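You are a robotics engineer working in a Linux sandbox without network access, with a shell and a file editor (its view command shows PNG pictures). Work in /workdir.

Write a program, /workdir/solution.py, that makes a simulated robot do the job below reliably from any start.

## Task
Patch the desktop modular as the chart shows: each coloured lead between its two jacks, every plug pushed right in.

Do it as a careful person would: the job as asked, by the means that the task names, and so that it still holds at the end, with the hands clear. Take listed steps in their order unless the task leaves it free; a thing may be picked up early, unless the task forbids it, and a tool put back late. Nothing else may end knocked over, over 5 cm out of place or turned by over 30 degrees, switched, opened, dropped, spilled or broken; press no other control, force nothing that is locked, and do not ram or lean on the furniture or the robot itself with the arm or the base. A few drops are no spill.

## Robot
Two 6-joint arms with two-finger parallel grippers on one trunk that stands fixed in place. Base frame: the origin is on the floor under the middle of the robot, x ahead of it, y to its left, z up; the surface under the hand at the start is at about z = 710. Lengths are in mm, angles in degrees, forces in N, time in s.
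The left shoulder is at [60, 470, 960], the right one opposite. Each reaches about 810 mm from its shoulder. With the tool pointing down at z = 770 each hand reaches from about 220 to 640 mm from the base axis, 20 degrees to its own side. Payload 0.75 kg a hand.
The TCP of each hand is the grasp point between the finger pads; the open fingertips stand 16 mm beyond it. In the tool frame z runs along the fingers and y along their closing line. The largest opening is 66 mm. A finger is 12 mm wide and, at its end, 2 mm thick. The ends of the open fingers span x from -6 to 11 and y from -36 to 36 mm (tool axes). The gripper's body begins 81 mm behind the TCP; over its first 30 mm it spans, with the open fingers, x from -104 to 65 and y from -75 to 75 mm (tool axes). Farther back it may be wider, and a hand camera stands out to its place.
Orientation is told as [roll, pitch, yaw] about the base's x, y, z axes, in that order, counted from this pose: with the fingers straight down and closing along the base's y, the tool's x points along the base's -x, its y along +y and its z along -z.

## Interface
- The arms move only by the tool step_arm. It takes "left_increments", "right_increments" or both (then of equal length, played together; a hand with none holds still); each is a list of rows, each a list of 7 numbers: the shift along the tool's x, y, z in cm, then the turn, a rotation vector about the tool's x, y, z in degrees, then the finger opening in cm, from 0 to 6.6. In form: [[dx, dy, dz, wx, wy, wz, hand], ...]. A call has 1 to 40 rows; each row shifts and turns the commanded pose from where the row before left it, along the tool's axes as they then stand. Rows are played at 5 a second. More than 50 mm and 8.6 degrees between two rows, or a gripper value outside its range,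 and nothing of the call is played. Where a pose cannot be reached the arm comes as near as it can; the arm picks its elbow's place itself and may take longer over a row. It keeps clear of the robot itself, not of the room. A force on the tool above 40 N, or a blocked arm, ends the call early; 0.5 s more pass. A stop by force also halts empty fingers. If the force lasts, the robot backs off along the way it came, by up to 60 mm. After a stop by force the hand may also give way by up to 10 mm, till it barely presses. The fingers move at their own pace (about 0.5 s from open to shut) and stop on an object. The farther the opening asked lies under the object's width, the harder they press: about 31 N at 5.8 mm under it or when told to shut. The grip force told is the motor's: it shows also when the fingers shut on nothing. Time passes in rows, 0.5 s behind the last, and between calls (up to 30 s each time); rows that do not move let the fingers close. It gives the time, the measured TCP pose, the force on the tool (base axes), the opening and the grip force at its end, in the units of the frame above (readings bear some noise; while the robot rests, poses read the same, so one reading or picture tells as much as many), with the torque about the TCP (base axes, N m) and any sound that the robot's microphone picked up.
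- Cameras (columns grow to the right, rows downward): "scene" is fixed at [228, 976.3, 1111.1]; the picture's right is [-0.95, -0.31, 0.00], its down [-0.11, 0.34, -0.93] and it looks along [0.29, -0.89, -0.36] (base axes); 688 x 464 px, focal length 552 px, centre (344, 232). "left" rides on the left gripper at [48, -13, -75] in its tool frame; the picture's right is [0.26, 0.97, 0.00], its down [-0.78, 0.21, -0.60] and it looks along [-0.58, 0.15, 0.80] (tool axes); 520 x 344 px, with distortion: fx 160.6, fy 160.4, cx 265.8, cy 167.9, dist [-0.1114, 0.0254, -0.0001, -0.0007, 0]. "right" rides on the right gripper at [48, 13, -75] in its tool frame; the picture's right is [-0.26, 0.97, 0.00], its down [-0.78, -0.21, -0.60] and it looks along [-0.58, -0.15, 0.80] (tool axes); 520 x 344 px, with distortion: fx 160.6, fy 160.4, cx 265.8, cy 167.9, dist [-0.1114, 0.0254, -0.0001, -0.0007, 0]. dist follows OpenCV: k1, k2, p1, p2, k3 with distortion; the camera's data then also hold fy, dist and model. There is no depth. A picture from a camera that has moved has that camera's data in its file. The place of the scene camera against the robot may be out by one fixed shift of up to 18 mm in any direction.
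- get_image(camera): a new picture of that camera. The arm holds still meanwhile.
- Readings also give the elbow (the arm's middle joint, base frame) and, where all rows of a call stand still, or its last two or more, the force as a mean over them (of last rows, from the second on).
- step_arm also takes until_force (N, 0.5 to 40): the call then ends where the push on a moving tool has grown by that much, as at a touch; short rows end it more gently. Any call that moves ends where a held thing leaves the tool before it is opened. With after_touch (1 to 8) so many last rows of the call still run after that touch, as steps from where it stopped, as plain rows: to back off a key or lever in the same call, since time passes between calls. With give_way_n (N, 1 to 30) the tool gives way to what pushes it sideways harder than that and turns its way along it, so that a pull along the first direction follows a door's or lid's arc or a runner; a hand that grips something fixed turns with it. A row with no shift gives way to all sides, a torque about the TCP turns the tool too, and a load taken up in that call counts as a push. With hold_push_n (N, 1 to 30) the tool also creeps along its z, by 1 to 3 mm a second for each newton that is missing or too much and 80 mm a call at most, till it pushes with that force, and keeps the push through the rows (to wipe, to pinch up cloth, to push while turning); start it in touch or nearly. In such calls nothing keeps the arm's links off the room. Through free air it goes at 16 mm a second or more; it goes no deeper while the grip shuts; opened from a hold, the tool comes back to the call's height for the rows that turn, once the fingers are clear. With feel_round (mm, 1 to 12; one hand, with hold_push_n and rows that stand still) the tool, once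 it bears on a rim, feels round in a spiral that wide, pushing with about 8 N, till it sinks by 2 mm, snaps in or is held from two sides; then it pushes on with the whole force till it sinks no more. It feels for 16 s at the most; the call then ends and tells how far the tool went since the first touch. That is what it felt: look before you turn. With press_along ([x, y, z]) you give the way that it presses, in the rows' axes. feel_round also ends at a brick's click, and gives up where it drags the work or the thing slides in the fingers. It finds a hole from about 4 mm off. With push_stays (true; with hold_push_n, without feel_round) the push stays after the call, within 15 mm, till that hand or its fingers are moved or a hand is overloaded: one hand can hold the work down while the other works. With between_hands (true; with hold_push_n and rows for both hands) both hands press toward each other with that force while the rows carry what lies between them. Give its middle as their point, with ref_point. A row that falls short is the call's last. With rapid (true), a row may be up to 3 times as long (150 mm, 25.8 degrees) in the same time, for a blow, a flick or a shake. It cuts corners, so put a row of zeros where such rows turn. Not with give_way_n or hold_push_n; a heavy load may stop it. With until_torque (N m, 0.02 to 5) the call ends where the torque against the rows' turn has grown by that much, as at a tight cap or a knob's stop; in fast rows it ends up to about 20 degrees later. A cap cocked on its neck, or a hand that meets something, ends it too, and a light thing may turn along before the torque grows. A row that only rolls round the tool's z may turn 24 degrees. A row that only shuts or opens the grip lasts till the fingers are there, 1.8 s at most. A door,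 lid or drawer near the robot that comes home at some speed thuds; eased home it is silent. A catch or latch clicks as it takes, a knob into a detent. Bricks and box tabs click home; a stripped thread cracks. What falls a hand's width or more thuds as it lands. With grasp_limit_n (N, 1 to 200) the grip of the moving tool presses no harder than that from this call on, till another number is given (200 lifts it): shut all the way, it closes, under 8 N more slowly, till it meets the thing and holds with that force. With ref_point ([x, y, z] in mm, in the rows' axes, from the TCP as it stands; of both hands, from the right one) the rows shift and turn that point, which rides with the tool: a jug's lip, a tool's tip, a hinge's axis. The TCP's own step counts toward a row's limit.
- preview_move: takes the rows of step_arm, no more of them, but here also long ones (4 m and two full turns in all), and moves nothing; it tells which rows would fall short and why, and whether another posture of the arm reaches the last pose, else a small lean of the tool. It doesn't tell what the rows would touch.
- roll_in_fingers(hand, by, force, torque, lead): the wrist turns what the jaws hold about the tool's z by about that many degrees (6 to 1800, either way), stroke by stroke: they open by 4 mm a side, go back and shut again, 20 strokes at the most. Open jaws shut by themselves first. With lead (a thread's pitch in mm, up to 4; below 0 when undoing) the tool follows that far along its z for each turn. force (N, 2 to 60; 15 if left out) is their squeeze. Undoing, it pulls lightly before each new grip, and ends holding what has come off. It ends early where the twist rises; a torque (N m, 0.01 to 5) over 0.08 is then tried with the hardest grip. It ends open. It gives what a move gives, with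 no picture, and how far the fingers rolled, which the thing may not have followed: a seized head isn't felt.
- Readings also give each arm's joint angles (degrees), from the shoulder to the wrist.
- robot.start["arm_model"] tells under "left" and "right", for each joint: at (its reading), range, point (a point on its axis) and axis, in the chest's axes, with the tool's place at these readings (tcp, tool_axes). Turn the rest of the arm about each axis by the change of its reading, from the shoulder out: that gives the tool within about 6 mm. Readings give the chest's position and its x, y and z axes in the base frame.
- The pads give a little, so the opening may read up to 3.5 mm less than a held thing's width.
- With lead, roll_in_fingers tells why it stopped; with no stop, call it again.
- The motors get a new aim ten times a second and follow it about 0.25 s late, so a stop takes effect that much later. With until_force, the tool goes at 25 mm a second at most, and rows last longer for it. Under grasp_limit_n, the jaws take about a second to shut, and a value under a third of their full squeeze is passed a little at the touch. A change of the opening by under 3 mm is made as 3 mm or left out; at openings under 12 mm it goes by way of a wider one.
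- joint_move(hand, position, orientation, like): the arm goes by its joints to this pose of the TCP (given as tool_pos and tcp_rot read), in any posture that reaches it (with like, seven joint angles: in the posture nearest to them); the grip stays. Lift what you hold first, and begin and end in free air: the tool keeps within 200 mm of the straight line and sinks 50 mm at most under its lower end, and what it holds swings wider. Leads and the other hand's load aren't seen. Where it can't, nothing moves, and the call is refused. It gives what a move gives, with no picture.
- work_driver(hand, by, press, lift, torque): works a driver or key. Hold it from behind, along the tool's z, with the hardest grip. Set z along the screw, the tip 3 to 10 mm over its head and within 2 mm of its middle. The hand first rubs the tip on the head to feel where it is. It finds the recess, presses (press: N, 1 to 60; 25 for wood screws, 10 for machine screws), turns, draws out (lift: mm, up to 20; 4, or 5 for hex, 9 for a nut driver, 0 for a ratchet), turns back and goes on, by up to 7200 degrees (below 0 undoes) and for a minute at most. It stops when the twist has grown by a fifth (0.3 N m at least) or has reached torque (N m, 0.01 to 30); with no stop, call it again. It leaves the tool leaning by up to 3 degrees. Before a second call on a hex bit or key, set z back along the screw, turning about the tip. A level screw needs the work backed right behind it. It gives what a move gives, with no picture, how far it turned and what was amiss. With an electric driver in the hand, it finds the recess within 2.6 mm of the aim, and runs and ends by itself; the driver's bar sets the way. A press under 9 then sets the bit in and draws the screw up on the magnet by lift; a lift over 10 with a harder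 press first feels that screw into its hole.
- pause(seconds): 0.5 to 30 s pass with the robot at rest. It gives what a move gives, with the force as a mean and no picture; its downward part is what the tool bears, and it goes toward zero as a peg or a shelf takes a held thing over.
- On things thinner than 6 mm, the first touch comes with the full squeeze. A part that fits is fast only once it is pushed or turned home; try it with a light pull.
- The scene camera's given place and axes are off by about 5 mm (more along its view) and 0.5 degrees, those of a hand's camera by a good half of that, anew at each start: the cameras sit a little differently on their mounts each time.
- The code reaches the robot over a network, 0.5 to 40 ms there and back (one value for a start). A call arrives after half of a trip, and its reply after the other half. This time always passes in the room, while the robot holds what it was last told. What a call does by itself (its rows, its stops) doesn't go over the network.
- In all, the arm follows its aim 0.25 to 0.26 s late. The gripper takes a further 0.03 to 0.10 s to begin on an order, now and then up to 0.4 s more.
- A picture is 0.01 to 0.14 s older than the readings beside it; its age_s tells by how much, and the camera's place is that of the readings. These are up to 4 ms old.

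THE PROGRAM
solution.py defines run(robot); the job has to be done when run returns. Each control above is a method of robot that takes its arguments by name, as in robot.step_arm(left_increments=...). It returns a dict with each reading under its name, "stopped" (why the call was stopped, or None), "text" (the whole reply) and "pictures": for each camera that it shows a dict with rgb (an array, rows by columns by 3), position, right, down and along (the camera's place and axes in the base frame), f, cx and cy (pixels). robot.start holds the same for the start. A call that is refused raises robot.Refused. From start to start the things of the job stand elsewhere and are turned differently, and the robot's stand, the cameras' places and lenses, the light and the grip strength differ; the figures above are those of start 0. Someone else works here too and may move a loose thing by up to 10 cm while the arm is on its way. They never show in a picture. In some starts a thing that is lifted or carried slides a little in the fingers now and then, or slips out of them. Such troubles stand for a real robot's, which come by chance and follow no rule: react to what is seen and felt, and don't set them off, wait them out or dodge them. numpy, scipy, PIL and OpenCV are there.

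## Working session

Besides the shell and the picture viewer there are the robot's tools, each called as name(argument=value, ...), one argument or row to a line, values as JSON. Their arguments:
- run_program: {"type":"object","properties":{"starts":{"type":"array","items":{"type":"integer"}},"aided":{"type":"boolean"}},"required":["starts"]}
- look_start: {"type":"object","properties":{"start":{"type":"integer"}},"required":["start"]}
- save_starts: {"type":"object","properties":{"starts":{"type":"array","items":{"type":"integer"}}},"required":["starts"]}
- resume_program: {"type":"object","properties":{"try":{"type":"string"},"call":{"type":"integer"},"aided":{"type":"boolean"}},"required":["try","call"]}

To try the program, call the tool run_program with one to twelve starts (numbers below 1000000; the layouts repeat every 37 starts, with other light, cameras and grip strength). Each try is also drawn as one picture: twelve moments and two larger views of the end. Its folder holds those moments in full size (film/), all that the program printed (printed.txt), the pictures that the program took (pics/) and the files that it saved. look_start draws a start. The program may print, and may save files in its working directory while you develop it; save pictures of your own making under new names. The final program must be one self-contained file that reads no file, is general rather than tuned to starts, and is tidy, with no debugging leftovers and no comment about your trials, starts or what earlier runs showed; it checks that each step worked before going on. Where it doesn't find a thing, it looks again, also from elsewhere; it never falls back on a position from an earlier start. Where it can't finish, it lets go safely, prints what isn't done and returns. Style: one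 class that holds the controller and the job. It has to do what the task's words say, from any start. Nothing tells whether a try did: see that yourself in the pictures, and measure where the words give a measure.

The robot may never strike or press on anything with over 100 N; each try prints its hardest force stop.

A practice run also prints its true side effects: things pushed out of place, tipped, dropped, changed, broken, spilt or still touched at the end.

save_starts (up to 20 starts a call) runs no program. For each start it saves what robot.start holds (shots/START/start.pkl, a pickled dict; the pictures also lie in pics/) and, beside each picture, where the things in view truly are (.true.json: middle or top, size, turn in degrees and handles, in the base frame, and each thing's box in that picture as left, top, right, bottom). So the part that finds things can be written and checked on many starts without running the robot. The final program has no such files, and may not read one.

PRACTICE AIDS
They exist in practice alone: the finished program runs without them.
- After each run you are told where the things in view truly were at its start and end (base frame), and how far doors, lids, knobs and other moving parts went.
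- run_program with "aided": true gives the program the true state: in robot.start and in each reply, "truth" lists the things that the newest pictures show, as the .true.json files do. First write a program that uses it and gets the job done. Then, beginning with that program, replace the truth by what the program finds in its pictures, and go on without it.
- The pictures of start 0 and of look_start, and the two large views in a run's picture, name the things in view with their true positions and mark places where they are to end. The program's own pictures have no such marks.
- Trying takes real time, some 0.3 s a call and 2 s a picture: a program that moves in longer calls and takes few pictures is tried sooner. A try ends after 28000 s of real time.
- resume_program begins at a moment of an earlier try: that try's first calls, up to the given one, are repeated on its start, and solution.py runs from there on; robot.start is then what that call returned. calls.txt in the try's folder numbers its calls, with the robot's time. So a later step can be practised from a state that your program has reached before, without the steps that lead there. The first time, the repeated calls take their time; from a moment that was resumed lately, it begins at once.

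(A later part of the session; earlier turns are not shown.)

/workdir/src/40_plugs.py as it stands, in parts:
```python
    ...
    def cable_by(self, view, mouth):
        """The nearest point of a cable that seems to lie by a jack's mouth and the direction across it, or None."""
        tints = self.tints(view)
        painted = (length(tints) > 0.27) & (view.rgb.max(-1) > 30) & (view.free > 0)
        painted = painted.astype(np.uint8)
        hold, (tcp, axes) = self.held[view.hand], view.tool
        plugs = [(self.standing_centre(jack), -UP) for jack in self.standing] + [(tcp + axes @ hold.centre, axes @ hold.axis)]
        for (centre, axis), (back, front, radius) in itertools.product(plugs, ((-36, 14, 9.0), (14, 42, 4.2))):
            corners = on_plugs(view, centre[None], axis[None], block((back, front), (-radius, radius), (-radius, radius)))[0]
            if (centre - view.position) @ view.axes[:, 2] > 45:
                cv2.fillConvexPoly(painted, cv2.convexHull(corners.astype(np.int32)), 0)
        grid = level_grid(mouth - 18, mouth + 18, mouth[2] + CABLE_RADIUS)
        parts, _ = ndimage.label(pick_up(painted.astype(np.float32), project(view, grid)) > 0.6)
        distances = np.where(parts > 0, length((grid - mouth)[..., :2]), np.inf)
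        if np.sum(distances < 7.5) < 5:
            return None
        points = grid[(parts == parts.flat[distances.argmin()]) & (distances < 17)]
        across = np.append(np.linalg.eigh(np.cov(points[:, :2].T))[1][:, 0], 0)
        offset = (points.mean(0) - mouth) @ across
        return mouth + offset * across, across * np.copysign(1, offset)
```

```bash
cd /workdir && cat src/60_job.py; cat dev_wrap.py dev_all.py dev_cfg.py mk.sh lg2.sh
```

```text
    # ---- Handling plugs

    def travel_to_any(self, hand, postures):
        self.park(OTHER[hand])
        now = self.joints(hand)
        return any(self.travel(hand, posture) for posture in sorted(postures, key=lambda q: np.abs(q - now).sum()))

    def has_barrel(self, hand):
        return 10.5 < self.opening(hand) < 15

    def close_on(self, hand, centre, axis):
        """Shut the fingers on a plug and note how it lies in them; if it isn't a barrel that they hold, open them again."""
        self.set_grip(hand, 0.0, rest=4)
        if self.has_barrel(hand):
            tcp, axes = self.pose(hand)
            self.held[hand] = hold_at((centre - tcp) @ axes, axis @ axes)
        else:
            self.set_grip(hand, PLUG_OPENING, rest=3)
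        return bool(self.held[hand])

    def view_in_colour(self, hand, colour):
        view = self.picture(hand)
        self.add_cues(view, colour)
        return view

    def check_hold(self, hand, colour):
        """Measure how the plug lies in the fingers, and tell whether it is there at all."""
        self.held[hand] = self.fit_hold(self.view_in_colour(hand, colour), self.held[hand])
        return self.has_barrel(hand) and self.held[hand].paint > 0.2

    def inspect_hold(self, hand, colour):
        """Take the held plug to where it is seen well and measure it anew."""
        for postures in itertools.islice(self.showing_postures(hand, colour), 3):
            if self.has_barrel(hand) and self.travel_to_any(hand, postures):
                return self.check_hold(hand, colour)
        return False

    def take_loose(self, grasp, colour):
        """Pick a plug off the desk or the panel."""
        hand, plug, tilt = grasp.hand, grasp.plug, grasp.hold.values[0]
        self.grip[hand] = PLUG_OPENING
        if not self.travel_to_any(hand, grasp.postures):
            return False
        plug = self.fit_lying([self.view_in_colour(hand, colour)], plug.values, (5, 5, 0, 4, 0))
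        if plug.score < 0.8 or length(plug.centre - grasp.plug.centre) > 14:
            return False
        hold, axes, positions = self.desk_way(plug, tilt, *grasp.lean)
        aim = positions[-1] + axes @ hold.pad
        if self.guide(hand, hold.pad, aim + 18 * UP, self.wrist_for(hand, hold.pad, aim, axes), 2.0):
            if (self.guide(hand, hold.pad, aim + 8 * UP, tolerance=2.0)
                    and self.lower(hand, hold.pad, aim, (-1, 2, 4), 2.2) > -6):
                if grasp.lean[0]:
                    self.set_grip(hand, 17.0)
                    self.lower(hand, hold.pad, self.point_of(hand, hold.pad), (5,), 0)
                self.close_on(hand, plug.centre, plug.axis)
        self.shift(hand, 60 * UP, stride=12, rest=2)
        return bool(self.held[hand]) and self.check_hold(hand, colour)

    def grip_standing(self, grasp):
        """Close the fingers on a plug that stands in a jack. Gives the place of the jack's mouth, or None."""
        hand, jack, hold, axes = grasp.hand, grasp.jack, grasp.hold, grasp.axes
        outward = unit(-axes[:, 2] * [1, 1, 0])
        aim = self.standing_centre(jack) - GRIP_AT * UP
        self.grip[hand] = PLUG_OPENING
        if not (self.travel_to_any(hand, grasp.postures)
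                and self.guide(hand, hold.pad, aim + 22 * UP + 22 * outward, self.wrist_for(hand, hold.pad, aim, axes), 3)):
            return None
        view = self.picture(hand)
        if not self.check_standing(view, jack):
            self.shift(hand, 45 * UP)
            self.refind_panel(hand)
            return None
        mouth = self.sight_jack(view, jack)
        centre = mouth + (PLUG_TIP - self.depths[jack]) * UP
        aim = centre - GRIP_AT * UP
        if (self.guide(hand, hold.pad, aim + 3 * UP + 18 * outward, tolerance=2.5) and self.guide(hand, hold.pad, aim)
                and self.close_on(hand, centre, -UP)):
            return np.array([*self.point_of(hand, self.held[hand].pad)[:2], mouth[2]])
        self.withdraw(hand)
        self.check_standing(self.picture(hand), jack, 0.9)
        return None

    def check_standing(self, view, jack, clearly=0.5):
        """Note how deep a picture shows the plug in a jack. One that is missed twice running is no longer there."""
        colour = self.standing[jack]
        rise, clearness = self.measure_standing(view, jack, colour)
        there = clearness > clearly and rise > -4
        self.missed[jack] = 0 if there else self.missed[jack] + 1
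        if there:
            self.depths[jack] = HOME - rise
        elif self.missed[jack] > 1:
            self.last_seen[colour] = [self.jack_place(jack)]
            self.forget(jack)
        return there

    def forget(self, jack):
        del self.standing[jack]
        self.seated.discard(jack)
        self.missed[jack] = 0

    def withdraw(self, hand):
        """Let go of a plug in a jack and back away from it; gives a picture of it."""
        self.relax(hand)
        self.set_grip(hand, PLUG_OPENING)
        self.held[hand] = None
        self.shift(hand, -33 * self.pose(hand)[1][:, 2] + 5 * UP, stride=12)
        view = self.picture(hand)
        self.shift(hand, 45 * UP)
        return view

    def tip_of(self, hand):
        return self.held[hand].centre + PLUG_TIP * self.held[hand].axis

    def heard_snap(self):
        return any("snap" in sound for sound in self.sounds)

    def slide(self, hand, mouth, depth, limit):
        """Move the held plug along its jack to a depth or until it snaps home, with a limited force.

        The pads are kept on the jack's axis, or the plug would cant; where it sticks, it is rocked.
        Gives the depth reached, or minus infinity if the plug turns out not to be in the jack.
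        """
        hold, axes, idle = self.held[hand], self.pose(hand)[1], self.lag(hand)
        along = (hold.pad - hold.centre) @ hold.axis
        pad = hold.centre + along * hold.axis
        axes = swing(axes @ (hold.axis * [1, 0, 1]), -UP) @ axes
        level = mouth + (PLUG_TIP - along) * UP
        astray = (self.point_of(hand, pad) - level) * [1, 1, 0]
        sunk = (level - self.point_of(hand, pad))[2]
        way, push, stuck = np.sign(depth - sunk), 0.0, False
        self.sounds = []
        for _ in range(18):
            if way * (depth - sunk) < 0 or push > limit or self.heard_snap():
                break
            axes = axes @ about_z(turn_vector(axes.T @ self.pose(hand)[1])[2])
            target = level - (sunk + way * (1 if stuck else 3)) * UP + astray * np.clip((13 - sunk) / 6, 0, 1)
            goal = posed(hand, self.joints(hand), target - axes @ pad, axes)
            push += 2.5 if stuck else 1.0
            sides = 3.5 * direction(np.arange(0, 405, 45.0), 0.0) if stuck and push > 7 and sunk > 8 else []
            if not self.play(hand, [self.pushing_aim(hand, pad, goal, idle, way * push, side) for side in [*sides, 0 * UP]]):
                break
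            now = self.point_of(hand, pad)
            stuck, sunk = way * ((level - now)[2] - sunk) < 1.2, (level - now)[2]
            if way > 0 and length((now - target)[:2]) > 5 and not self.heard_snap():
                return -np.inf
            missing = (goal - self.joints(hand))[1] / -lead_per_newton(hand, goal, pad)[1, 2]
            push = max(push + way * missing, push if stuck else 0)
        return sunk

    def take_standing(self, grasp):
        """Draw a plug out of the jack in which it stands."""
        mouth = self.grip_standing(grasp)
        if mouth is None:
            return False
        if self.slide(grasp.hand, mouth, 4, 20) > 4:
            self.withdraw(grasp.hand)
            return False
        self.forget(grasp.jack)
        self.shift(grasp.hand, 55 * UP, stride=10)
        return self.has_barrel(grasp.hand)

    def hover(self, hand, jack):
        """Hold the plug upright over a jack. Gives a picture from there, or None."""
        approach = self.jack_approach(hand, jack, self.held[hand])
        if not (approach and self.travel_to_any(hand, approach.postures) and self.has_barrel(hand)):
            return None
        self.setbacks[approach.mark] += 0.5
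        tip, place = self.tip_of(hand), self.jack_place(jack)
        if self.guide(hand, tip, place + 22 * UP, self.wrist_for(hand, tip, place - 3 * UP, approach.axes), 2.5):
            return self.picture(hand)
        self.shift(hand, 40 * UP)
        return None

    def enter_jack(self, hand, jack):
        """Bring the held plug's tip into a jack. Gives the place of the jack's mouth, or None."""
        view = self.hover(hand, jack)
        offset = view and self.ring_offset(view, jack)
        if view and (offset is None or length(offset) > 5):
            self.shift(hand, 55 * UP)
            self.refind_panel(hand)
            view = self.hover(hand, jack)
        if view is None:
            return None
        mouth = self.sight_jack(view, jack)
        for attempt in range(1 + min(self.setbacks[jack], 2)):
            cable = self.cable_by(view, mouth)
            if cable is None:
                break
            self.sweep(hand, mouth, *cable, 17 + 7 * attempt)
            view = self.picture(hand)
        if self.find_hole(hand, mouth):
            return mouth
        self.shift(hand, 55 * UP)
        return None

    def sweep(self, hand, mouth, cable, across, reach):
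        """Push a cable away from a jack with the tip of the held plug."""
        tip, beside = self.tip_of(hand), 6 * np.cross(UP, across)
        ends = [mouth + side + reach * across for side in (beside, -beside)]
        rooms = [self.clearance(hand, placed(hand, self.joints(hand), end + 10 * UP, tip)) for end in ends]
        end = ends[int(np.argmax(rooms))]
        start = end - (reach + 9 - (cable - mouth) @ across) * across
        if max(rooms) > 0 and self.guide(hand, tip, start + 8 * UP, tolerance=2.5):
            self.touch(hand, tip, start)
            level = min(self.point_of(hand, tip)[2], mouth[2] + 2)
            self.creep(hand, tip, np.array([*end[:2], level]), stride=4)
            self.creep(hand, tip, end + 14 * UP)
        self.guide(hand, tip, mouth + 22 * UP, tolerance=3)

    def touch(self, hand, point, spot):
        """Lower a point of the tool to a spot and press lightly straight down; gives where it gets to."""
        goals = [placed(hand, self.joints(hand), spot - depth * UP, point, 0.05) for depth in (-2, 0, 1.5)]
        self.play(hand, [self.pushing_aim(hand, point, goal, self.lag(hand), push) for goal, push in zip(goals, (0, 0, 2.5))], 1)
        return self.point_of(hand, point)

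    def find_hole(self, hand, mouth):
        """Touch the panel near a jack's mouth, each time where the hole is then most likely, until the held plug goes in."""
        tip = self.tip_of(hand)
        offsets = level_grid((-10, -6), (10.1, 6.1), 0, 0.5).reshape(-1, 3)
        odds = sum(share * np.exp(-0.5 * length(offsets[:, :2] / spread) ** 2) / np.prod(spread)
                   for share, spread in ((0.7, (1.7, 1.1)), (0.3, (4.0, 2.2))))
        spots = mouth + (offsets + [0.7, 0, 0]) @ about_z(heading(self.pose(hand)[1][:, 2])).T

        def catch(distance):
            return 0.92 * np.exp(-(distance / 1.8) ** 4)

        catches = catch(length(spots[:, None] - spots))
        levels, drift = [], np.zeros(3)
        for _ in range(10):
            spot = np.array([*(spots[np.argmax(catches @ odds)] - drift)[:2], np.median(levels or mouth[2])])
            if not (self.has_barrel(hand) and self.guide(hand, tip, spot + 4.5 * UP, tolerance=1.3)):
                break
            touch = self.touch(hand, tip, spot)
            if touch[2] < spot[2] - (0.9 if levels else 1.6):
                depth = self.slide(hand, mouth, STANDING, 9)
                if depth > max(mouth[2] - spot[2], 0) + 8:
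                    return True
                if depth < -5 or (levels and depth > mouth[2] - levels[0] + 4):
                    break
            levels.append(np.clip(touch[2], mouth[2] - 6, mouth[2] + 10))
            drift = 0.5 * (drift + (touch - spot) * [1, 1, 0])
            odds = odds * (1 - catch(length((spots - touch)[:, :2])))
            self.creep(hand, tip, np.array([*touch[:2], max(spot[2], touch[2]) + 8]), stride=5)
        return False

    def push_home(self, hand, jack, mouth):
        """Push the held plug home; tell whether it is in the jack at all."""
        depth = self.slide(hand, mouth, HOME + 7, 26)
        if self.heard_snap():
            self.seated.add(jack)
        else:
            self.setbacks["push", jack] += 1
        return jack in self.seated or 0 < depth < HOME + 7 or self.force(hand)[2] > 16

    def insert(self, hand, jack, colour):
        """Put the held plug into a jack: home if it belongs there, else only so far that it stands."""
        for attempt in range(3):
            mouth = self.enter_jack(hand, jack)
            if mouth is not None:
                if jack not in self.wiring[colour] or self.push_home(hand, jack, mouth):
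                    return True
                self.shift(hand, 80 * UP, stride=8)
            self.setbacks[jack] += 1
            if not (self.inspect_hold(hand, colour) and is_firm(self.held[hand])):
                break
        return False

    def lay_down(self, hand, colour):
        """Lay the held plug on the desk where it is easy to take again, and open the fingers."""
        hold = self.held[hand]
        for place in itertools.islice(self.resting_places(hand, colour), 4) if self.opening(hand) > 3 else ():
            if self.travel_to_any(hand, place.postures):
                wrist = self.wrist_for(hand, hold.centre, place.centre, place.axes)
                self.guide(hand, hold.centre, place.centre + 22 * UP, wrist, 3)
                self.lower(hand, hold.centre, place.centre, range(-16, 5, 4), 2.5)
                break
        self.last_seen[colour] = [self.point_of(hand, hold.centre)]
        self.set_grip(hand, PLUG_OPENING, rest=3)
        self.held[hand] = None
        self.shift(hand, 60 * UP)

    def move_plug(self, grasp, jack, colour):
        """Take a plug to a jack, or without a jack lay it better. One that twice failed to go home is put in afresh."""
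        hand = grasp.hand
        if jack and grasp.jack == jack and self.setbacks["push", jack] % 2:
            mouth = self.grip_standing(grasp)
            done = mouth is not None
            if done:
                self.push_home(hand, jack, mouth)
        else:
            taken = self.take_standing(grasp) if grasp.jack else self.take_loose(grasp, colour) and is_firm(self.held[hand])
            self.setbacks[jack] += grasp.jack == jack
            done = taken and jack and self.insert(hand, jack, colour)
        if not done or (jack in self.wiring[colour] and jack not in self.seated):
            self.setbacks[grasp.mark] += 1
        if done:
            self.standing[jack], self.depths[jack] = colour, STANDING
            self.last_seen[colour] = [self.dragged(place, jack) for place in self.last_seen[colour]
                                      if not grasp.plug or length(place - grasp.plug.centre) > 1]
            self.check_standing(self.withdraw(hand), jack)
        elif self.held[hand]:
            self.lay_down(hand, colour)

    # ---- The job

    def is_patched(self, colour):
        return self.seated.issuperset(self.wiring[colour])

    def patch_lead(self, colour):
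        for _ in range(9):
            move = None if self.is_patched(colour) else self.plan_move(colour)
            if move is None:
                break
            self.move_plug(*move, colour)

    def lead_order(self):
        """The leads that are not patched yet, those next to the modular first."""
        def remoteness(colour):
            return min((abs(self.to_panel(place)[1]) for place in self.last_seen.get(colour, [])), default=np.inf)

        return sorted((colour for colour in self.wiring if not self.is_patched(colour)), key=remoteness)

    def patch(self):
        for hand in HANDS:
            self.renew_command(hand)
        for hand in HANDS:
            self.calibrate(hand)
        self.wiring = self.read_chart()
        self.survey()
        for _ in range(2):
            for colour in self.lead_order():
                self.patch_lead(colour)
        for hand in HANDS:
            self.park(hand)


def run(robot):
    Patcher(robot).patch()


# ---------------- dev wrapper
import pickle, time, traceback, copy, resource
T0 = time.time(); LIMIT = 2700; MOVES = 45
np.set_printoptions(suppress=True, linewidth=250, precision=1)
LOG = []
class Spy:
    def __init__(s, robot): s.r = robot; s.n = 0; s.start = robot.start; s.Refused = robot.Refused; s.truth = None; s.calls = []
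    def __getattr__(s, name):
        def f(**kw):
            try: out = getattr(s.r, name)(**kw)
            except s.Refused as e: LOG.append(f'{s.n}    REFUSED {name} {np.array(kw.get("position", 0))} {np.array(kw.get("like", 0))} {str(e)[:160]}'); raise
            s.n += 1
            if name == 'get_image': s.truth = out.get('truth')
            else:
                s.calls.append((s.n, name, {k: v for k, v in out.items() if k not in ('pictures', 'truth', 'text')}))
                if out['stopped'] or 'out of reach' in out['text']: LOG.append(f'{s.n}    STOP {name} {str(out["stopped"] or out["text"][out["text"].index("out of reach"):].split(chr(10))[0])[:200]!r}')
                if out.get('heard'): LOG.append(f'{s.n}    heard {out["heard"]}')
            return out
        return f
def brief(x):
    if isinstance(x, (float, np.floating)): return f'{x:.2f}'
    if isinstance(x, np.ndarray): return str(x) if x.ndim < 2 else 'R'
    if isinstance(x, SimpleNamespace):
        if hasattr(x, 'focal'): return f'view{x.n}'
        if hasattr(x, 'hold'): return f'grasp({x.hand} tilt {x.hold.values[0]:.0f} {x.jack or (x.lean, brief(x.plug))} m {x.merit:.1f})'
        if hasattr(x, 'edges'): return f'hold({x.values} p {x.paint:.2f} m {x.metal:.2f} e {x.edges:.2f})'
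        if hasattr(x, 'parts'): return f'plug({x.centre.round()} yaw {x.values[3]:.0f} pitch {x.values[4]:.0f} s {x.score:.2f})'
        return 'ns'
    if isinstance(x, (list, tuple)) and not all(isinstance(y, int) for y in x): return '(' + ', '.join(map(brief, x)) + ')'
    return str(x)
class Dev(Patcher):
    def __init__(s, robot):
        s.views = []; s.tag = ''; s.states = {}
        super().__init__(Spy(robot))
    def picture(s, hand):
        v = super().picture(hand); v.n = s.robot.n; v.truth = s.robot.truth; v.tag = s.tag; v.open = s.opening(hand); v.hold = s.held[hand]; v.standing = dict(s.standing); v.seated = set(s.seated); s.views.append(v)
        for old in s.views[-9:-8]:
            keep = any(old is r for r in s.ring_views)
            for k in ('cues', 'contrasts') + (() if keep else ('rgb', 'free')): vars(old).pop(k, None)
        return v
    def play(s, hand, poses, rest=0):
        r = super().play(hand, poses, rest)
        if s.robot.calls: s.robot.calls[-1] += ((hand, posed(hand, s.read_joints[hand], *s.command[hand]) - s.read_joints[hand], s.lags[hand].copy(), s.tag),)
        return r
    def plan_move(s, colour):
        s.states[s.robot.n] = copy.deepcopy({k: v for k, v in vars(s).items() if k not in ('robot', 'views', 'states', 'ring_views', 'reading', 'read_joints', 'aim')})
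        LOG.append(f'{s.robot.n} ==== {colour}  t {time.time() - T0:.0f} cpu {time.process_time():.0f} rss {resource.getrusage(0).ru_maxrss // 1000}'); s.dump(False)
        if time.time() - T0 > LIMIT or len(s.states) > MOVES: raise TimeoutError('dev cap')
        return super().plan_move(colour)
    def dump(s, full=True):
        open('log.txt', 'w').write('\n'.join(LOG) + '\n')
        if not full: return
        V = [{k: x for k, x in vars(v).items() if k in ('hand','joints','read_tool','focal','centre','distortion','mount','position','axes','tool','n','truth','tag','open','jacks','pixels','colour','hold','standing','seated')} for v in s.views]
        pickle.dump(dict(views=V, panel=s.panel, errors=s.errors, chart=s.chart, white=s.white, calls=s.robot.calls, states=s.states), open('log.pkl', 'wb'))
def trace(name, only_false=False, show=lambda s, a: ''):
    inner = getattr(Dev, name, None)
    if inner is None: return
    def f(s, *a, **k):
        old = s.tag
        if not only_false: s.tag = name
        r = inner(s, *a, **k); s.tag = old
        if not (only_false and r): LOG.append(f'{s.robot.n}  {name} {show(s, a)} -> {brief(r)}')
        return r
    setattr(Dev, name, f)
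def tr(s, a):
    if a and len(a) == 3 and s.robot.truth: return str(a[1]) + str([(t['centre'][2], t.get('tilt')) for t in s.robot.truth if t['name'].endswith('plug') and length((s.jack_place(a[1]) - t['centre'])[:2]) < 20]).replace('.0', '')
    c = s.views[-1].colour if s.views and hasattr(s.views[-1], 'colour') else '?'
    return str([(t['centre'], t.get('tilt')) for t in s.robot.truth if t['name'] == c + ' patch plug']).replace('.0', '') if s.robot.truth else ''
for n in ('take_loose', 'take_standing', 'grip_standing', 'read_chart', 'sweep', 'lead_order', 'inspect'): trace(n)
trace('lay_down', show=lambda s, a: brief(s.last_seen[a[1]]))
trace('survey', show=lambda s, a: {k: [p[:2].round().tolist() for p in v] for k, v in s.last_seen.items()})
for n in ('find_plugs', 'measure_standing'): trace(n, show=tr)
trace('plan_move'); trace('enter_jack', show=lambda s, a: f'{a[1]} q {s.joints(a[0]).round()}')
trace('calibrate', show=lambda s, a: f'{s.panel} {s.errors[a[0]]} {len(s.ring_views)}')
trace('close_on', show=lambda s, a: f'{s.opening(a[0])} ' + (f'tilt {s.held[a[0]].values[0]:.1f} pad {s.held[a[0]].pad}' if s.held[a[0]] else ''))
trace('check_hold', show=lambda s, a: f'{brief(s.held[a[0]])} open {s.opening(a[0])} {tr(s, a)}')
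def local(s, h, d): return d @ about_z(heading(s.pose(h)[1][:, 2]))
trace('lower', show=lambda s, a: f'at {local(s, a[0], s.point_of(a[0], a[1]) - getattr(s, "aim", a[2]) if s.held[a[0]] else s.point_of(a[0], a[1]) - a[2])} F {s.force(a[0])}')
_fh = Dev.find_hole
def fh(s, hand, aim):
    s.aim = aim; v = s.views[-1]; LOG.append(f'{s.robot.n}  ring {len(getattr(v, "jacks", []))} {aim - min((s.jack_place(j) for j in JACKS), key=lambda p: length(p - aim))}')
    r = _fh(s, hand, aim); del s.aim; return r
Dev.find_hole = fh
trace('sight_jack_', show=lambda s, a: f'{len(a[0].jacks)} off {brief(s.ring_offset(a[0], a[1]))} #')
trace('ring_offset_', show=lambda s, a: f'{len(a[0].jacks)}')
_slide, _play = Dev.slide, Dev.play
def play(s, hand, poses, rest=0):
    r = _play(s, hand, poses, rest)
    if s.tag == 'slide':
        h = s.held[hand]; d = local(s, hand, s.point_of(hand, h.centre + h.axis * ((h.pad - h.centre) @ h.axis)) - s.mouth)
        s.steps.append(f'{s.mouth[2] - s.point_of(hand, s.tip_of(hand))[2]:.0f}{"~" if len(poses) > 1 else ":"}{s.down:.0f}({d[0]:.1f},{d[1]:.1f})')
    return r
_pa = Dev.pushing_aim
def pa(s, hand, point, goal, idle, down, side=(0, 0, 0)): s.down = down; return _pa(s, hand, point, goal, idle, down, side)
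def slide(s, hand, mouth, depth, limit):
    s.mouth, s.steps, old, s.tag = mouth, [], s.tag, 'slide'; r = _slide(s, hand, mouth, depth, limit); s.tag = old
    LOG.append(f'{s.robot.n}  slide {depth:.0f} ' + ' '.join(s.steps) + (' SNAP' if s.heard_snap() else '' if r > -99 else ' ASTRAY')); return r
Dev.play, Dev.slide, Dev.pushing_aim = play, slide, pa
_touch = Dev.touch
def touch(s, hand, point, spot):
    r = _touch(s, hand, point, spot); LOG.append(f'{s.robot.n}  T {local(s, hand, r - getattr(s, "aim", spot))}'); return r
Dev.touch = touch
trace('refind_panel', show=lambda s, a: f'{s.panel}'); trace('inspect_hold'); trace('hover', True)
_cb = Dev.cable_by
def cb(s, view, mouth):
    r = _cb(s, view, mouth)
    if r: LOG.append(f'{s.robot.n}  CABLE {length(r[0] - mouth):.1f} dir {heading(r[1]):.0f}')
    return r
Dev.cable_by = cb
trace('travel', True, lambda s, a: f'{a[0]} {s.joints(a[0]).round()} to {a[1].round()}')
trace('swing_to', show=lambda s, a: f'{a[0]} to {a[1].round()}')
trace('guide', True, lambda s, a: f'miss {a[2] - s.point_of(a[0], a[1])} F {s.force(a[0])} q {s.joints(a[0]).round()}')
def finale(b):
    if b.robot.truth is None: return
    T = {}
    try:
        for h in HANDS:
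            for eye, y in (((-120, 90, 280), 40), ((-170, 130, 190), 90), ((-170, 20, 190), 30), ((-10, 100, 230), 90), ((-60, 280, 190), 100)):
                b.tag = 'end'; v = b.look(h, b.from_panel(np.array(eye) * [1, SIDE[h], 1]), b.from_panel(np.array([0, y*SIDE[h], 0])))
                for t in (v.truth if v else []):
                    if t['name'].endswith('plug'): T[t['name'], round(t['centre'][0]/15), round(t['centre'][1]/15)] = t
            b.park(h)
        ok = set()
        for t in T.values():
            j = min(JACKS, key=lambda j: length(b.jack_place(j) - t['centre'])); c = t['name'].split()[0]
            if j in b.wiring.get(c, []) and t['centre'][2] <= 755 and t['tilt'] < 6: ok.add(j)
            else: LOG.append(f'BAD {c} {j} {t["centre"]} {t["tilt"]}')
        print('TRUE OK', len(ok), 'of 12'); LOG.append(f'TRUE OK {len(ok)} believed {len(b.seated)}')
    except Exception: LOG.append(traceback.format_exc())
def run(robot):
    global T0
    b = Dev(robot); T0 = time.time()
    try: b.patch()
    except TimeoutError: print('dev cap')
    except Exception: LOG.append(traceback.format_exc()); print(traceback.format_exc()[-300:])
    print('seated', len(b.seated), 'moves', len(b.states), 'setbacks', sum(b.setbacks.values()), 'real', round(time.time() - T0)); b.dump()
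    if FINALE: finale(b); b.dump()
LIMIT = 840; FINALE = False
#!/bin/bash
cd /workdir; cat src/*.py > job.py
if [ -n "$1" ]; then cat job.py dev_wrap.py "$@" > solution.py; else cp job.py solution.py; fi
python3 -c "import solution"
#!/bin/bash
# lg2.sh run [from to] : one line per move
grep -vE "calibrate|read_chart|survey|lead_order|find_plugs|take_loose  -> True|close_on|swing_to|enter_jack.*\]$|heard snap|take_standing  -> True|grip_standing  -> \[|inspect_hold  -> True|sweep" runs/$1/log.txt | awk -v a=${2:-0} -v b=${3:-99999} '$1>=a && $1<=b' | sed -E 's/ +/ /g; s/\. / /g; s/\.\]/]/g; s/\[ /[/g; s/ \]/]/g; s/ pitch -?0//; s/plug\(//; s/\(grasp\(//; s/plan_move -> //; s/ F \[.*//; s/open 1[0-9.]+ .*//; s/check_hold hold/C/; s/lower at/L/; s/measure_standing/M/; s/ cpu.*//; s/out of reach.*short by/OOR/; s/the force on the tool passed its limit at/FORCE/; s/\(the readings.*//; s/stopped in row//; s/'"'"'//g' | { [ -z "$XY" ] && sed -E 's/([0-9])\([-0-9.]+,[-0-9.]+\) /\1 /g' || cat; } | awk '{ if ($2=="====") {printf "\n%s %s: ", $1, $3} else {$1=""; printf "%s;", $0} } END {print ""}'
```

```bash
cd /workdir && python3 - <<'E'
import re
p='src/40_plugs.py'; s=open(p).read()
s=s.replace("""        across = np.append(np.linalg.eigh(np.cov(points[:, :2].T))[1][:, 0], 0)
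        offset = (points.mean(0) - mouth) @ across
""","""        spreads, ways = np.linalg.eigh(np.cov(points[:, :2].T))
        width, extent = np.sqrt(12 * np.abs(spreads))
        if not (width < 9 and extent > 14):
            return None
        across = np.append(ways[:, 0], 0)
        offset = (points.mean(0) - mouth) @ across
""")
open(p,'w').write(s)
E
cp -r src src_ctx6; ./mk.sh dev_cfg.py dev_all.py; cat dev_all.py | head -5
```

```text
def run(robot):
    global T0
    b = Dev(robot); T0 = time.time()
    try: b.patch()
    except TimeoutError: print('dev cap')
```

run_program(
  starts=[3,5,17,18,27,1],
  aided=true,
)

```text
start 3: the program ran to its end; ended at 471 s after 302 calls; force stops 0; side effects: none; picture: runs/027_start3/film.png
truly, at the start (base frame, mm): blue patch lead middle [436.0, 470.0, 713.0]; blue patch plug middle [583.0, 484.0, 717.0], turned -92.0 degrees; blue patch plug middle [582.0, 444.0, 717.0], turned -92.0 degrees; orange patch lead middle [456.0, 325.0, 713.0]; orange patch plug middle [601.0, 357.0, 717.0], turned -85.0 degrees; orange patch plug middle [604.0, 317.0, 717.0], turned -85.0 degrees; yellow patch lead middle [407.0, 260.0, 713.0]; yellow patch plug middle [555.0, 271.0, 717.0], turned -94.0 degrees; yellow patch plug middle [552.0, 231.0, 717.0], turned -94.0 degrees; purple patch lead middle [415.0, -241.0, 713.0]; purple patch plug middle [564.0, -238.0, 717.0], turned -97.0 degrees; purple patch plug middle [559.0, -278.0, 717.0], turned -97.0 degrees; green patch lead middle [412.0, -330.0, 713.0]; green patch plug middle [560.0, -317.0, 717.0], turned -93.0 degrees; green patch plug middle [558.0, -356.0, 717.0], turned -93.0 degrees; red patch lead middle [404.0, -423.0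, 713.0]
truly, at the end (base frame, mm): blue patch lead middle [436.0, 470.0, 713.0]; blue patch plug middle [583.0, 484.0, 717.0], turned -92.0 degrees; blue patch plug middle [582.0, 444.0, 717.0], turned -92.0 degrees; orange patch lead middle [453.0, 120.0, 792.0]; orange patch plug middle [489.0, 152.0, 769.0], turned -9.0 degrees; orange patch plug middle [450.0, 88.0, 771.0], turned -24.0 degrees; yellow patch lead middle [427.0, 77.0, 774.0]; yellow patch plug middle [493.0, 91.0, 754.0], turned 132.0 degrees; yellow patch plug middle [447.0, 150.0, 754.0], turned 72.0 degrees; purple patch lead middle [405.0, -108.0, 770.0]; purple patch plug middle [468.0, -159.0, 755.0], turned -160.0 degrees; purple patch plug middle [422.0, -100.0, 755.0], turned -72.0 degrees; green patch lead middle [412.0, -330.0, 713.0]; green patch plug middle [560.0, -317.0, 717.0], turned -93.0 degrees; green patch plug middle [558.0, -356.0, 717.0], turned -93.0 degrees; red patch lead middle [404.0, -423.0, 713.0]
dev cap
seated 4 moves 8 setbacks 5.0 real 885

start 5: the program ran to its end; ended at 464 s after 314 calls; force stops 0; side effects: none; picture: runs/027_start5/film.png
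truly, at the start (base frame, mm): blue patch lead middle [402.0, 458.0, 713.0]; blue patch plug middle [547.0, 428.0, 717.0], turned -110.0 degrees; blue patch plug middle [534.0, 390.0, 717.0], turned -110.0 degrees; orange patch lead middle [501.0, 283.0, 713.0]; orange patch plug middle [646.0, 314.0, 717.0], turned -86.0 degrees; orange patch plug middle [649.0, 274.0, 717.0], turned -86.0 degrees; yellow patch lead middle [501.0, 213.0, 713.0]; yellow patch plug middle [648.0, 231.0, 717.0], turned -91.0 degrees; yellow patch plug middle [648.0, 191.0, 717.0], turned -91.0 degrees; purple patch lead middle [466.0, -289.0, 713.0]; purple patch plug middle [615.0, -288.0, 717.0], turned -101.0 degrees; purple patch plug middle [607.0, -327.0, 717.0], turned -101.0 degrees; green patch lead middle [587.0, -366.0, 713.0]; green patch plug middle [732.0, -328.0, 717.0], turned -87.0 degrees; green patch plug middle [734.0, -368.0, 717.0], turned -87.0 degrees; red patch lead middle [561.0, -506.0, 713.0]
truly, at the end (base frame, mm): blue patch lead middle [402.0, 458.0, 713.0]; blue patch plug middle [547.0, 428.0, 717.0], turned -110.0 degrees; blue patch plug middle [534.0, 390.0, 717.0], turned -110.0 degrees; orange patch lead middle [501.0, 283.0, 713.0]; orange patch plug middle [646.0, 314.0, 717.0], turned -86.0 degrees; orange patch plug middle [649.0, 274.0, 717.0], turned -86.0 degrees; yellow patch lead middle [562.0, 85.0, 788.0]; yellow patch plug middle [520.0, 43.0, 754.0], turned 112.0 degrees; yellow patch plug middle [477.0, 104.0, 754.0], turned 63.0 degrees; purple patch lead middle [462.0, -110.0, 799.0]; purple patch plug middle [486.0, -206.0, 754.0], turned 108.0 degrees; purple patch plug middle [442.0, -146.0, 754.0], turned 64.0 degrees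; green patch lead middle [453.0, -29.0, 871.0]; green patch plug middle [435.0, 103.0, 754.0], turned -126.0 degrees; green patch plug middle [526.0, -142.0, 754.0], turned -171.0 degrees; red patch lead middle [561.0, -506.0, 713.0]
dev cap
seated 6 moves 7 setbacks 3.0 real 867

start 17: the program ran to its end; ended at 487 s after 310 calls; force stops 0; side effects: none; picture: runs/027_start17/film.png
truly, at the start (base frame, mm): blue patch lead middle [309.0, 403.0, 713.0]; blue patch plug middle [462.0, 404.0, 717.0], turned -91.0 degrees; blue patch plug middle [445.0, 365.0, 717.0], turned -95.0 degrees; orange patch lead middle [388.0, 311.0, 713.0]; orange patch plug middle [534.0, 313.0, 717.0], turned -96.0 degrees; orange patch plug middle [535.0, 274.0, 717.0], turned -98.0 degrees; yellow patch lead middle [417.0, 221.0, 713.0]; yellow patch plug middle [565.0, 226.0, 717.0], turned -96.0 degrees; yellow patch plug middle [561.0, 186.0, 717.0], turned -96.0 degrees; purple patch lead middle [425.0, -277.0, 713.0]; purple patch plug middle [574.0, -274.0, 717.0], turned -97.0 degrees; purple patch plug middle [569.0, -314.0, 717.0], turned -97.0 degrees; green patch lead middle [381.0, -405.0, 713.0]; green patch plug middle [523.0, -364.0, 717.0], turned -82.0 degrees; green patch plug middle [529.0, -403.0, 717.0], turned -82.0 degrees; red patch lead middle [553.0, -409.0, 713.0]
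truly, at the end (base frame, mm): blue patch lead middle [309.0, 403.0, 713.0]; blue patch plug middle [462.0, 404.0, 717.0], turned -91.0 degrees; blue patch plug middle [445.0, 365.0, 717.0], turned -95.0 degrees; orange patch lead middle [388.0, 311.0, 713.0]; orange patch plug middle [534.0, 313.0, 717.0], turned -96.0 degrees; orange patch plug middle [535.0, 274.0, 717.0], turned -98.0 degrees; yellow patch lead middle [414.0, 73.0, 771.0]; yellow patch plug middle [492.0, 50.0, 754.0], turned 109.0 degrees; yellow patch plug middle [449.0, 112.0, 754.0], turned 67.0 degrees; purple patch lead middle [439.0, -130.0, 782.0]; purple patch plug middle [450.0, -198.0, 758.0], turned -163.0 degrees; purple patch plug middle [409.0, -136.0, 759.0], turned -141.0 degrees; green patch lead middle [381.0, -405.0, 713.0]; green patch plug middle [523.0, -364.0, 717.0], turned -81.0 degrees; green patch plug middle [529.0, -403.0, 717.0], turned -82.0 degrees; red patch lead middle [553.0, -409.0, 713.0]
dev cap
seated 2 moves 7 setbacks 12.0 real 906

start 18: the program ran to its end; ended at 508 s after 331 calls; force stops 0; side effects: none; picture: runs/027_start18/film.png
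truly, at the start (base frame, mm): blue patch lead middle [344.0, 399.0, 713.0]; blue patch plug middle [489.0, 431.0, 717.0], turned -85.0 degrees; blue patch plug middle [493.0, 391.0, 717.0], turned -85.0 degrees; orange patch lead middle [409.0, 337.0, 713.0]; orange patch plug middle [562.0, 347.0, 717.0], turned -88.0 degrees; orange patch plug middle [548.0, 302.0, 717.0], turned -98.0 degrees; yellow patch lead middle [434.0, 252.0, 713.0]; yellow patch plug middle [580.0, 275.0, 717.0], turned -91.0 degrees; yellow patch plug middle [582.0, 235.0, 717.0], turned -90.0 degrees; purple patch lead middle [506.0, -230.0, 713.0]; purple patch plug middle [656.0, -237.0, 717.0], turned -106.0 degrees; purple patch plug middle [645.0, -276.0, 717.0], turned -106.0 degrees; green patch lead middle [397.0, -351.0, 713.0]; green patch plug middle [541.0, -314.0, 717.0], turned -84.0 degrees; green patch plug middle [545.0, -354.0, 717.0], turned -84.0 degrees; red patch lead middle [478.0, -416.0, 713.0]
truly, at the end (base frame, mm): blue patch lead middle [344.0, 399.0, 713.0]; blue patch plug middle [489.0, 431.0, 717.0], turned -85.0 degrees; blue patch plug middle [493.0, 391.0, 717.0], turned -85.0 degrees; orange patch lead middle [426.0, 178.0, 772.0]; orange patch plug middle [454.0, 158.0, 767.0], turned -3.0 degrees; orange patch plug middle [587.0, 266.0, 717.0], turned 116.0 degrees; yellow patch lead middle [371.0, 102.0, 768.0]; yellow patch plug middle [454.0, 96.0, 754.0], turned 90.0 degrees; yellow patch plug middle [412.0, 159.0, 754.0], turned 58.0 degrees; purple patch lead middle [445.0, -113.0, 877.0]; purple patch plug middle [410.0, -151.0, 754.0], turned 107.0 degrees; purple patch plug middle [368.0, -89.0, 754.0], turned 66.0 degrees;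 green patch lead middle [397.0, -351.0, 713.0]; green patch plug middle [545.0, -354.0, 717.0], turned -84.0 degrees; red patch lead middle [478.0, -416.0, 713.0]; red patch plug middle [626.0, -424.0, 717.0], turned -101.0 degrees
dev cap
seated 4 moves 8 setbacks 6.0 real 851

start 27: the program ran to its end; ended at 432 s after 286 calls; force stops 0; side effects: none; picture: runs/027_start27/film.png
truly, at the start (base frame, mm): blue patch lead middle [355.0, 486.0, 713.0]; blue patch plug middle [496.0, 442.0, 717.0], turned -115.0 degrees; blue patch plug middle [479.0, 405.0, 717.0], turned -115.0 degrees; orange patch lead middle [513.0, 323.0, 713.0]; orange patch plug middle [639.0, 368.0, 717.0], turned -58.0 degrees; orange patch plug middle [660.0, 334.0, 717.0], turned -58.0 degrees; yellow patch lead middle [423.0, 277.0, 713.0]; yellow patch plug middle [571.0, 279.0, 717.0], turned -97.0 degrees; yellow patch plug middle [566.0, 239.0, 717.0], turned -97.0 degrees; purple patch lead middle [511.0, -266.0, 713.0]; purple patch plug middle [650.0, -214.0, 717.0], turned -77.0 degrees; purple patch plug middle [659.0, -253.0, 717.0], turned -77.0 degrees; green patch lead middle [436.0, -335.0, 713.0]; green patch plug middle [580.0, -303.0, 717.0], turned -85.0 degrees; green patch plug middle [584.0, -342.0, 717.0], turned -86.0 degrees; red patch lead middle [419.0, -482.0, 713.0]
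truly, at the end (base frame, mm): blue patch lead middle [355.0, 486.0, 713.0]; blue patch plug middle [496.0, 442.0, 717.0], turned -115.0 degrees; blue patch plug middle [479.0, 405.0, 717.0], turned -115.0 degrees; orange patch lead middle [514.0, 322.0, 713.0]; orange patch plug middle [639.0, 368.0, 717.0], turned -58.0 degrees; orange patch plug middle [661.0, 334.0, 717.0], turned -58.0 degrees; yellow patch lead middle [432.0, 80.0, 781.0]; yellow patch plug middle [452.0, 159.0, 754.0], turned 97.0 degrees; yellow patch plug middle [491.0, 95.0, 754.0], turned -59.0 degrees; purple patch lead middle [429.0, -122.0, 774.0]; purple patch plug middle [399.0, -87.0, 758.0], turned -108.0 degrees; purple patch plug middle [439.0, -151.0, 754.0], turned 145.0 degrees; green patch lead middle [436.0, -335.0, 713.0]; green patch plug middle [580.0, -303.0, 717.0], turned -85.0 degrees; green patch plug middle [584.0, -342.0, 717.0], turned -86.0 degrees; red patch lead middle [419.0, -482.0, 713.0]
dev cap
seated 3 moves 5 setbacks 7.0 real 888

start 1: the program ran to its end; ended at 481 s after 309 calls; force stops 0; side effects: none; picture: runs/027_start1/film.png
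truly, at the start (base frame, mm): blue patch lead middle [417.0, 490.0, 713.0]; blue patch plug middle [565.0, 481.0, 717.0], turned -101.0 degrees; blue patch plug middle [558.0, 442.0, 717.0], turned -101.0 degrees; orange patch lead middle [509.0, 309.0, 714.0]; orange patch plug middle [656.0, 364.0, 717.0], turned -73.0 degrees; orange patch plug middle [646.0, 323.0, 717.0], turned -69.0 degrees; yellow patch lead middle [478.0, 252.0, 715.0]; yellow patch plug middle [618.0, 273.0, 717.0], turned -95.0 degrees; yellow patch plug middle [631.0, 235.0, 717.0], turned -91.0 degrees; purple patch lead middle [458.0, -234.0, 713.0]; purple patch plug middle [606.0, -234.0, 717.0], turned -98.0 degrees; purple patch plug middle [601.0, -274.0, 717.0], turned -98.0 degrees; green patch lead middle [468.0, -346.0, 713.0]; green patch plug middle [614.0, -319.0, 717.0], turned -88.0 degrees; green patch plug middle [615.0, -359.0, 717.0], turned -88.0 degrees; red patch lead middle [512.0, -498.0, 713.0]
truly, at the end (base frame, mm): blue patch lead middle [417.0, 490.0, 713.0]; blue patch plug middle [565.0, 481.0, 717.0], turned -101.0 degrees; blue patch plug middle [558.0, 442.0, 717.0], turned -101.0 degrees; orange patch lead middle [540.0, 226.0, 742.0]; orange patch plug middle [623.0, 343.0, 717.0], turned -41.0 degrees; orange patch plug middle [662.0, 307.0, 717.0], turned -56.0 degrees; yellow patch lead middle [458.0, 142.0, 778.0]; yellow patch plug middle [501.0, 101.0, 754.0], turned 63.0 degrees; yellow patch plug middle [459.0, 163.0, 754.0], turned 66.0 degrees; purple patch lead middle [404.0, -64.0, 783.0]; purple patch plug middle [459.0, -147.0, 754.0], turned 107.0 degrees; purple patch plug middle [417.0, -85.0, 754.0], turned 108.0 degrees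; green patch lead middle [446.0, 62.0, 791.0]; green patch plug middle [416.0, 163.0, 768.0], turned -107.0 degrees; green patch plug middle [501.0, -85.0, 754.0], turned -168.0 degrees; red patch lead middle [512.0, -498.0, 713.0]
dev cap
seated 5 moves 7 setbacks 5.0 real 989
```

```bash
cd /workdir; for s in 3 17 27; do echo "--- $s"; ./lg2.sh 027_start$s; done
```

```text
--- 3
 STOP step_arm "OOR 22.0 mm and 5.0 degrees)";
61 yellow:  left tilt 45 ((-10, 0), [558 227 717] yaw -4 s 1.52)) m 0.7), (0, 1)); L [0.7 1.3 -0.2]; L [0.5 -0.2 -0.2]; C([45.8 0.4 -1.2 -0.1 0.5] p 0.90 m 0.87 e 0.81); ring 4 [0.3 0.1 0]; T [3.2 -0.5 1.3]; T [-0.3 -0.9 -0.9]; slide 12 4:1 8:2 9:1 13:3(0.5,-0.0); slide 37 16:1 16:1 16:6 19~9 23:7 26:7 29:8 SNAP; M (0, 1)[(754, 1)] -> (-0.50, 0.91);
102 yellow:  left tilt 33 ((0, 0), [568 275 717] yaw 24 s 1.76)) m 0.9), (1, 0)); L [1.1 -1.3 -2]; C([33 1 0.5 -0.3 0.1] p 0.99 m 0.94 e 0.88); ring 1 [-0.1 0 0]; T [0.6 -1 -3.8]; slide 12 9:1 10:1 12:3 16:4(0.5,-0.0); slide 37 17:1 17:6 20~10 20:9 25~13 28:11 30:11 SNAP; M (1, 0)[(754, 1)] -> (-1.00, 0.92);
141 purple:  right tilt 15 ((10, 0), [567 -241 717] yaw 353 s 1.80)) m 0.5), (5, 1)); L [0.2 -0.5 1.1]; L [0.2 0.1 -0.1]; C([12.6 1.2 1.9 -0.5 0] p 0.66 m 0.94 e 0.88); ring 8 [-0.2 -0.1 0]; T [0.3 0.6 -3]; slide 12 7:1 10:2 12:3 15:3(1.3,0.1); slide 37 18:1 18:1 19:5 19~7 20~11 20~13 21~17 26~19 30:17 SNAP; M (5, 1)[(755, 1)] -> (0.00, 0.93);
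181 purple:  right tilt 25 ((0, 0), [551 -272 717] yaw 323 s 1.84)) m 0.9), (4, 2)); L [1 0.5 -2.3]; C([31.6 -2.1 -0.4 -0.9 -0.6] p 0.85 m 0.71 e 0.91); ring 7 [-0.8 -0.3 0]; T [1.1 -0.4 -2.4]; slide 12 6:1 10:3 11:4 14~8(2.9,-1.8); slide 37 14:1 16~8 17:8 19:10 21~14 21:13 22~20 24~22 25:23(4.1,-1.4); M (4, 2)[(761, 1)] -> (7.00, 0.85);
222 purple:  right tilt 36 (4, 2) m 1.6), (4, 2)); M (4, 2)[(761, 1)] -> (7.50, 0.82); slide 37 23:1 23~7 27~10 29:9 SNAP; M (4, 2)[(755, 1)] -> (0.00, 0.91);
238 orange:  left tilt 45 ((0, 0), [608 353 717] yaw 4 s 1.57)) m 1.2), (0, 0)); L [1 0 -2.5]; C([45.2 -1.1 -0.2 -0.1 -1] p 0.82 m 0.88 e 0.81); ring 6 [0.4 -0.4 0]; T [0.5 -1.3 -4.9]; slide 12 9:1 12:1 15:2(0.6,-0.7); M (0, 0)[(769, 1)] -> (13.00, 0.85);
268 orange:  left tilt 33 ((0, 0), [630 267 717] yaw 30 s 1.84)) m 0.8), (1, 1)); L [2.9 -2.9 -2.1]; C([31.2 -6.9 2.3 0.6 -0.4] p 0.86 m 0.90 e 0.89); CABLE 3.0 dir 117; T [1.1 -1 -0.4]; ring 0 [0.4 -0.3 0]; T [0.2 -0.2 -3.1]; slide 12 7:1 11:1 13:1(0.6,-0.2); M (1, 1)[(771, 1)] -> (16.00, 0.86);
302 orange: 
--- 17

64 yellow:  left tilt 45 ((-10, -3), [573 203 717] yaw -4 s 1.48)) m 0.6), (0, 1)); L [0.8 1.2 0.7]; L [0.3 -0.1 -0.2]; C([44.9 0.1 -1.2 0.4 0.3] p 0.89 m 0.82 e 0.82); ring 4 [0.7 0.5 0]; T [-0.3 0.4 -4.4]; slide 12 7:1 9:3 14:6(-0.3,1.4); slide 37 15:1 16:6 17~8 21~12 27:10 SNAP; M (0, 1)[] -> (0.00, 0.91);
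99 yellow:  left tilt 33 ((0, 0), [599 253 717] yaw 26 s 1.66)) m 0.9), (1, 0)); L [1 1 -1.4]; C([33.4 0.3 -0.7 0 0.7] p 0.87 m 0.87 e 0.87); ring 1 [0.6 0.5 0]; T [0.1 -0.2 -3]; slide 12 7:1 10:3 14:5(0.2,0.7); slide 37 15:1 17:6 18:6 22~10 26:9 28:9 SNAP; M (1, 0)[] -> (0.00, 0.94);
134 purple:  right tilt 15 ((10, 3), [562 -256 717] yaw -4 s 1.81)) m 0.1), (5, 1)); L [0.4 0.2 1.1]; L [0.6 0 -0.2]; C([13.8 2.2 1.4 -0.3 -0.5] p 0.67 m 0.61 e 0.89); refind_panel [430 -30.1 743.9 2.3] -> True; ring 5 [0.6 -1.4 0]; T [1.6 -0.3 -1.5]; T [-0.1 -0.3 -0.4]; T [-2.3 1.5 0.3]; T [2.4 -0.1 -2.4]; slide 12 6:1 10:3 13:3(2.3,1.0); slide 37 14:1 17:2 18:3 20~7 22:6 23:8 26~11 26:9 27~13 27~16 27~19 28~23 29~26(1.7,-0.2); M (5, 1)[(758, 1)] -> (1.50, 0.69);
194 purple:  right tilt 36 (5, 1) m 1.6), (5, 1)); M (5, 1)[(758, 1)] -> (2.00, 0.90); slide 37 28:1 28:6 29~9 29~12 30~15 30~18 31~21 31~24 32~27(0.4,-1.1); M (5, 1)[(758, 1)] -> (2.00, 0.90);
214 purple:  right tilt 15 ((0, 0), [578 -297 717] yaw 324 s 1.85)) m 0.8), (4, 2)); L [-0 -0.9 -1.5]; C([19.9 -1.4 -0.2 0.3 0.8] p 0.90 m 0.87 e 0.89); ring 5 [-0.6 -3 0]; T [0.8 0.8 -2.7]; slide 12 3:1 4:5 4:8 4:10(2.7,0.8); T [0.4 -1.3 -4]; slide 12 4:1 5:7 5:9(2.1,-0.5); T [2.5 -1.3 -5.2]; slide 12 6:1 6:6 6:8 6:11(3.5,-0.4); T [-3 0.8 -6.5]; slide 12 7:1 8:7 8:10(-0.1,1.8); enter_jack (4, 2) q [42 26 135 -12 -52 2] -> None; inspect_hold -> False; L [0.6 -0.5 0.7]; lay_down ([422.7 -331.1 717.6]) -> None;
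271 purple:  right tilt 45 ((0, 0), [420 -342 717] yaw 337 s 1.75)) m 1.4), (4, 2)); L [0.9 -1.1 -3.7]; C([45.4 0.1 0.7 0.4 0.4] p 0.93 m 0.72 e 0.79); ring 6 [-3.1 0.3 0]; T [1 -0.3 -2.7]; slide 12 5:1 8:3 12:3 14:2(2.4,-1.1); slide 37 16:1 18:3 20:5 22:8 24:9 26:11 28:12 29:15 29:17 29~23 29~26(2.6,-0.8); M (4, 2)[] -> (4.50, 0.97);
310 purple: 
--- 27

53 yellow:  left tilt 45 ((0, 0), [568 272 718] yaw -9 s 1.49)) m 1.2), (0, 1)); L [3.6 -1.6 -1.4]; C([51.1 -1.8 -2 0.9 -1] p 0.87 m 0.37 e 0.59); ring 4 [-0.5 -0.4 0]; T [1.6 -0.6 -1.4]; T [0.3 -0.9 -0.1]; T [-1.3 1.2 -0.1]; T [3.1 0.2 -1.5]; slide 12 6:1 7:1 7:5 7:7 7:10(4.3,0.2); enter_jack (0, 1) q [50 26 105 -56 36 93] -> None; C([49.7 -0.4 -0.8 1.3 0.1] p 0.92 m 0.77 e 0.75); ring 3 [-0.4 0 0]; T [0.6 1.1 -5.3]; slide 12 10:1 12:1 13:4(0.6,0.4); slide 37 15:1 19:5 19:5 22~11 27:10 29:8 32~12 SNAP; M (0, 1)[(754, 1)] -> (-1.00, 0.86);
111 yellow:  left tilt 40 ((-27, -5), [571 217 718] yaw 1 s 1.50)) m -1.2), (1, 0)); L [0.2 1.1 4.3]; L [0.5 0.1 -0.4]; C([37.2 3.5 -0.3 0.1 -1.8] p 0.80 m 0.47 e 0.60); ring 1 [-0.1 0.9 0]; T [-0.5 -0.2 -3.6]; slide 12 6:1 10:3 13:4(-0.7,-0.2); slide 37 13:1 15:6 18:6 20:7 22:8 25:9 29:10 32:10 SNAP; M (1, 0)[(754, 1)] -> (-0.50, 0.89);
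149 purple:  right tilt 25 ((0, 0), [655 -258 718] yaw 14 s 1.83)) m 1.0), (5, 1)); L [0.5 0.2 -0.3]; C([24.5 2 2.3 0.2 -0.8] p 0.80 m 0.88 e 0.93); CABLE 3.5 dir 131; T [2.9 0.4 -0.6]; ring 0 [-1.1 -0.1 0]; T [2.1 -0.1 -2]; slide 12 6:1 8:1 10:3 10:3 12~8(1.7,-0.0); slide 37 12:1 12:6 13~8 13~11 14~13 14~16 14~18 15~21 16~23 20~26 31:25 39:19 SNAP; M (5, 1)[(754, 1)] -> (-0.50, 0.89);
200 purple:  right tilt 25 ((0, 0), [626 -208 718] yaw -0 s 1.78)) m 1.0), (4, 2)); L [0.2 -0.2 -0.6]; C([25 2.3 1.7 0.6 -0.4] p 0.87 m 0.89 e 0.92); ring 4 [-0.5 0.2 0]; T [1.8 0.1 -0.2]; T [0.6 -1.1 0.1]; T [-0.9 -0.1 -0]; T [1.3 2.4 -0.3]; T [4 0.3 -0.3]; T [-2.5 0.4 -0.4]; T [2.4 -1.5 -0.5]; T [-0.3 1.9 -0.5]; T [-2.2 -2.4 -0.6]; T [3.2 2.8 -0.4]; enter_jack (4, 2) q [48 22 129 -3 -35 1] -> None; C([15 1.9 2.8 0.6 -0.5] p 0.85 m 0.95 e 0.91); ring 4 [1 1.2 0]; T [0.7 0.3 -0.9]; T [-1.2 -0.1 -3.8]; slide 12 7:1 9:3 11:4 13:5(0.5,0.7); slide 37 13:1 16~7 16:6 18~11 18:11 20~17 20:18 23~24 27:24(1.1,1.2); M (4, 2)[(758, 1)] -> (3.50, 0.78);
286 purple: 
```

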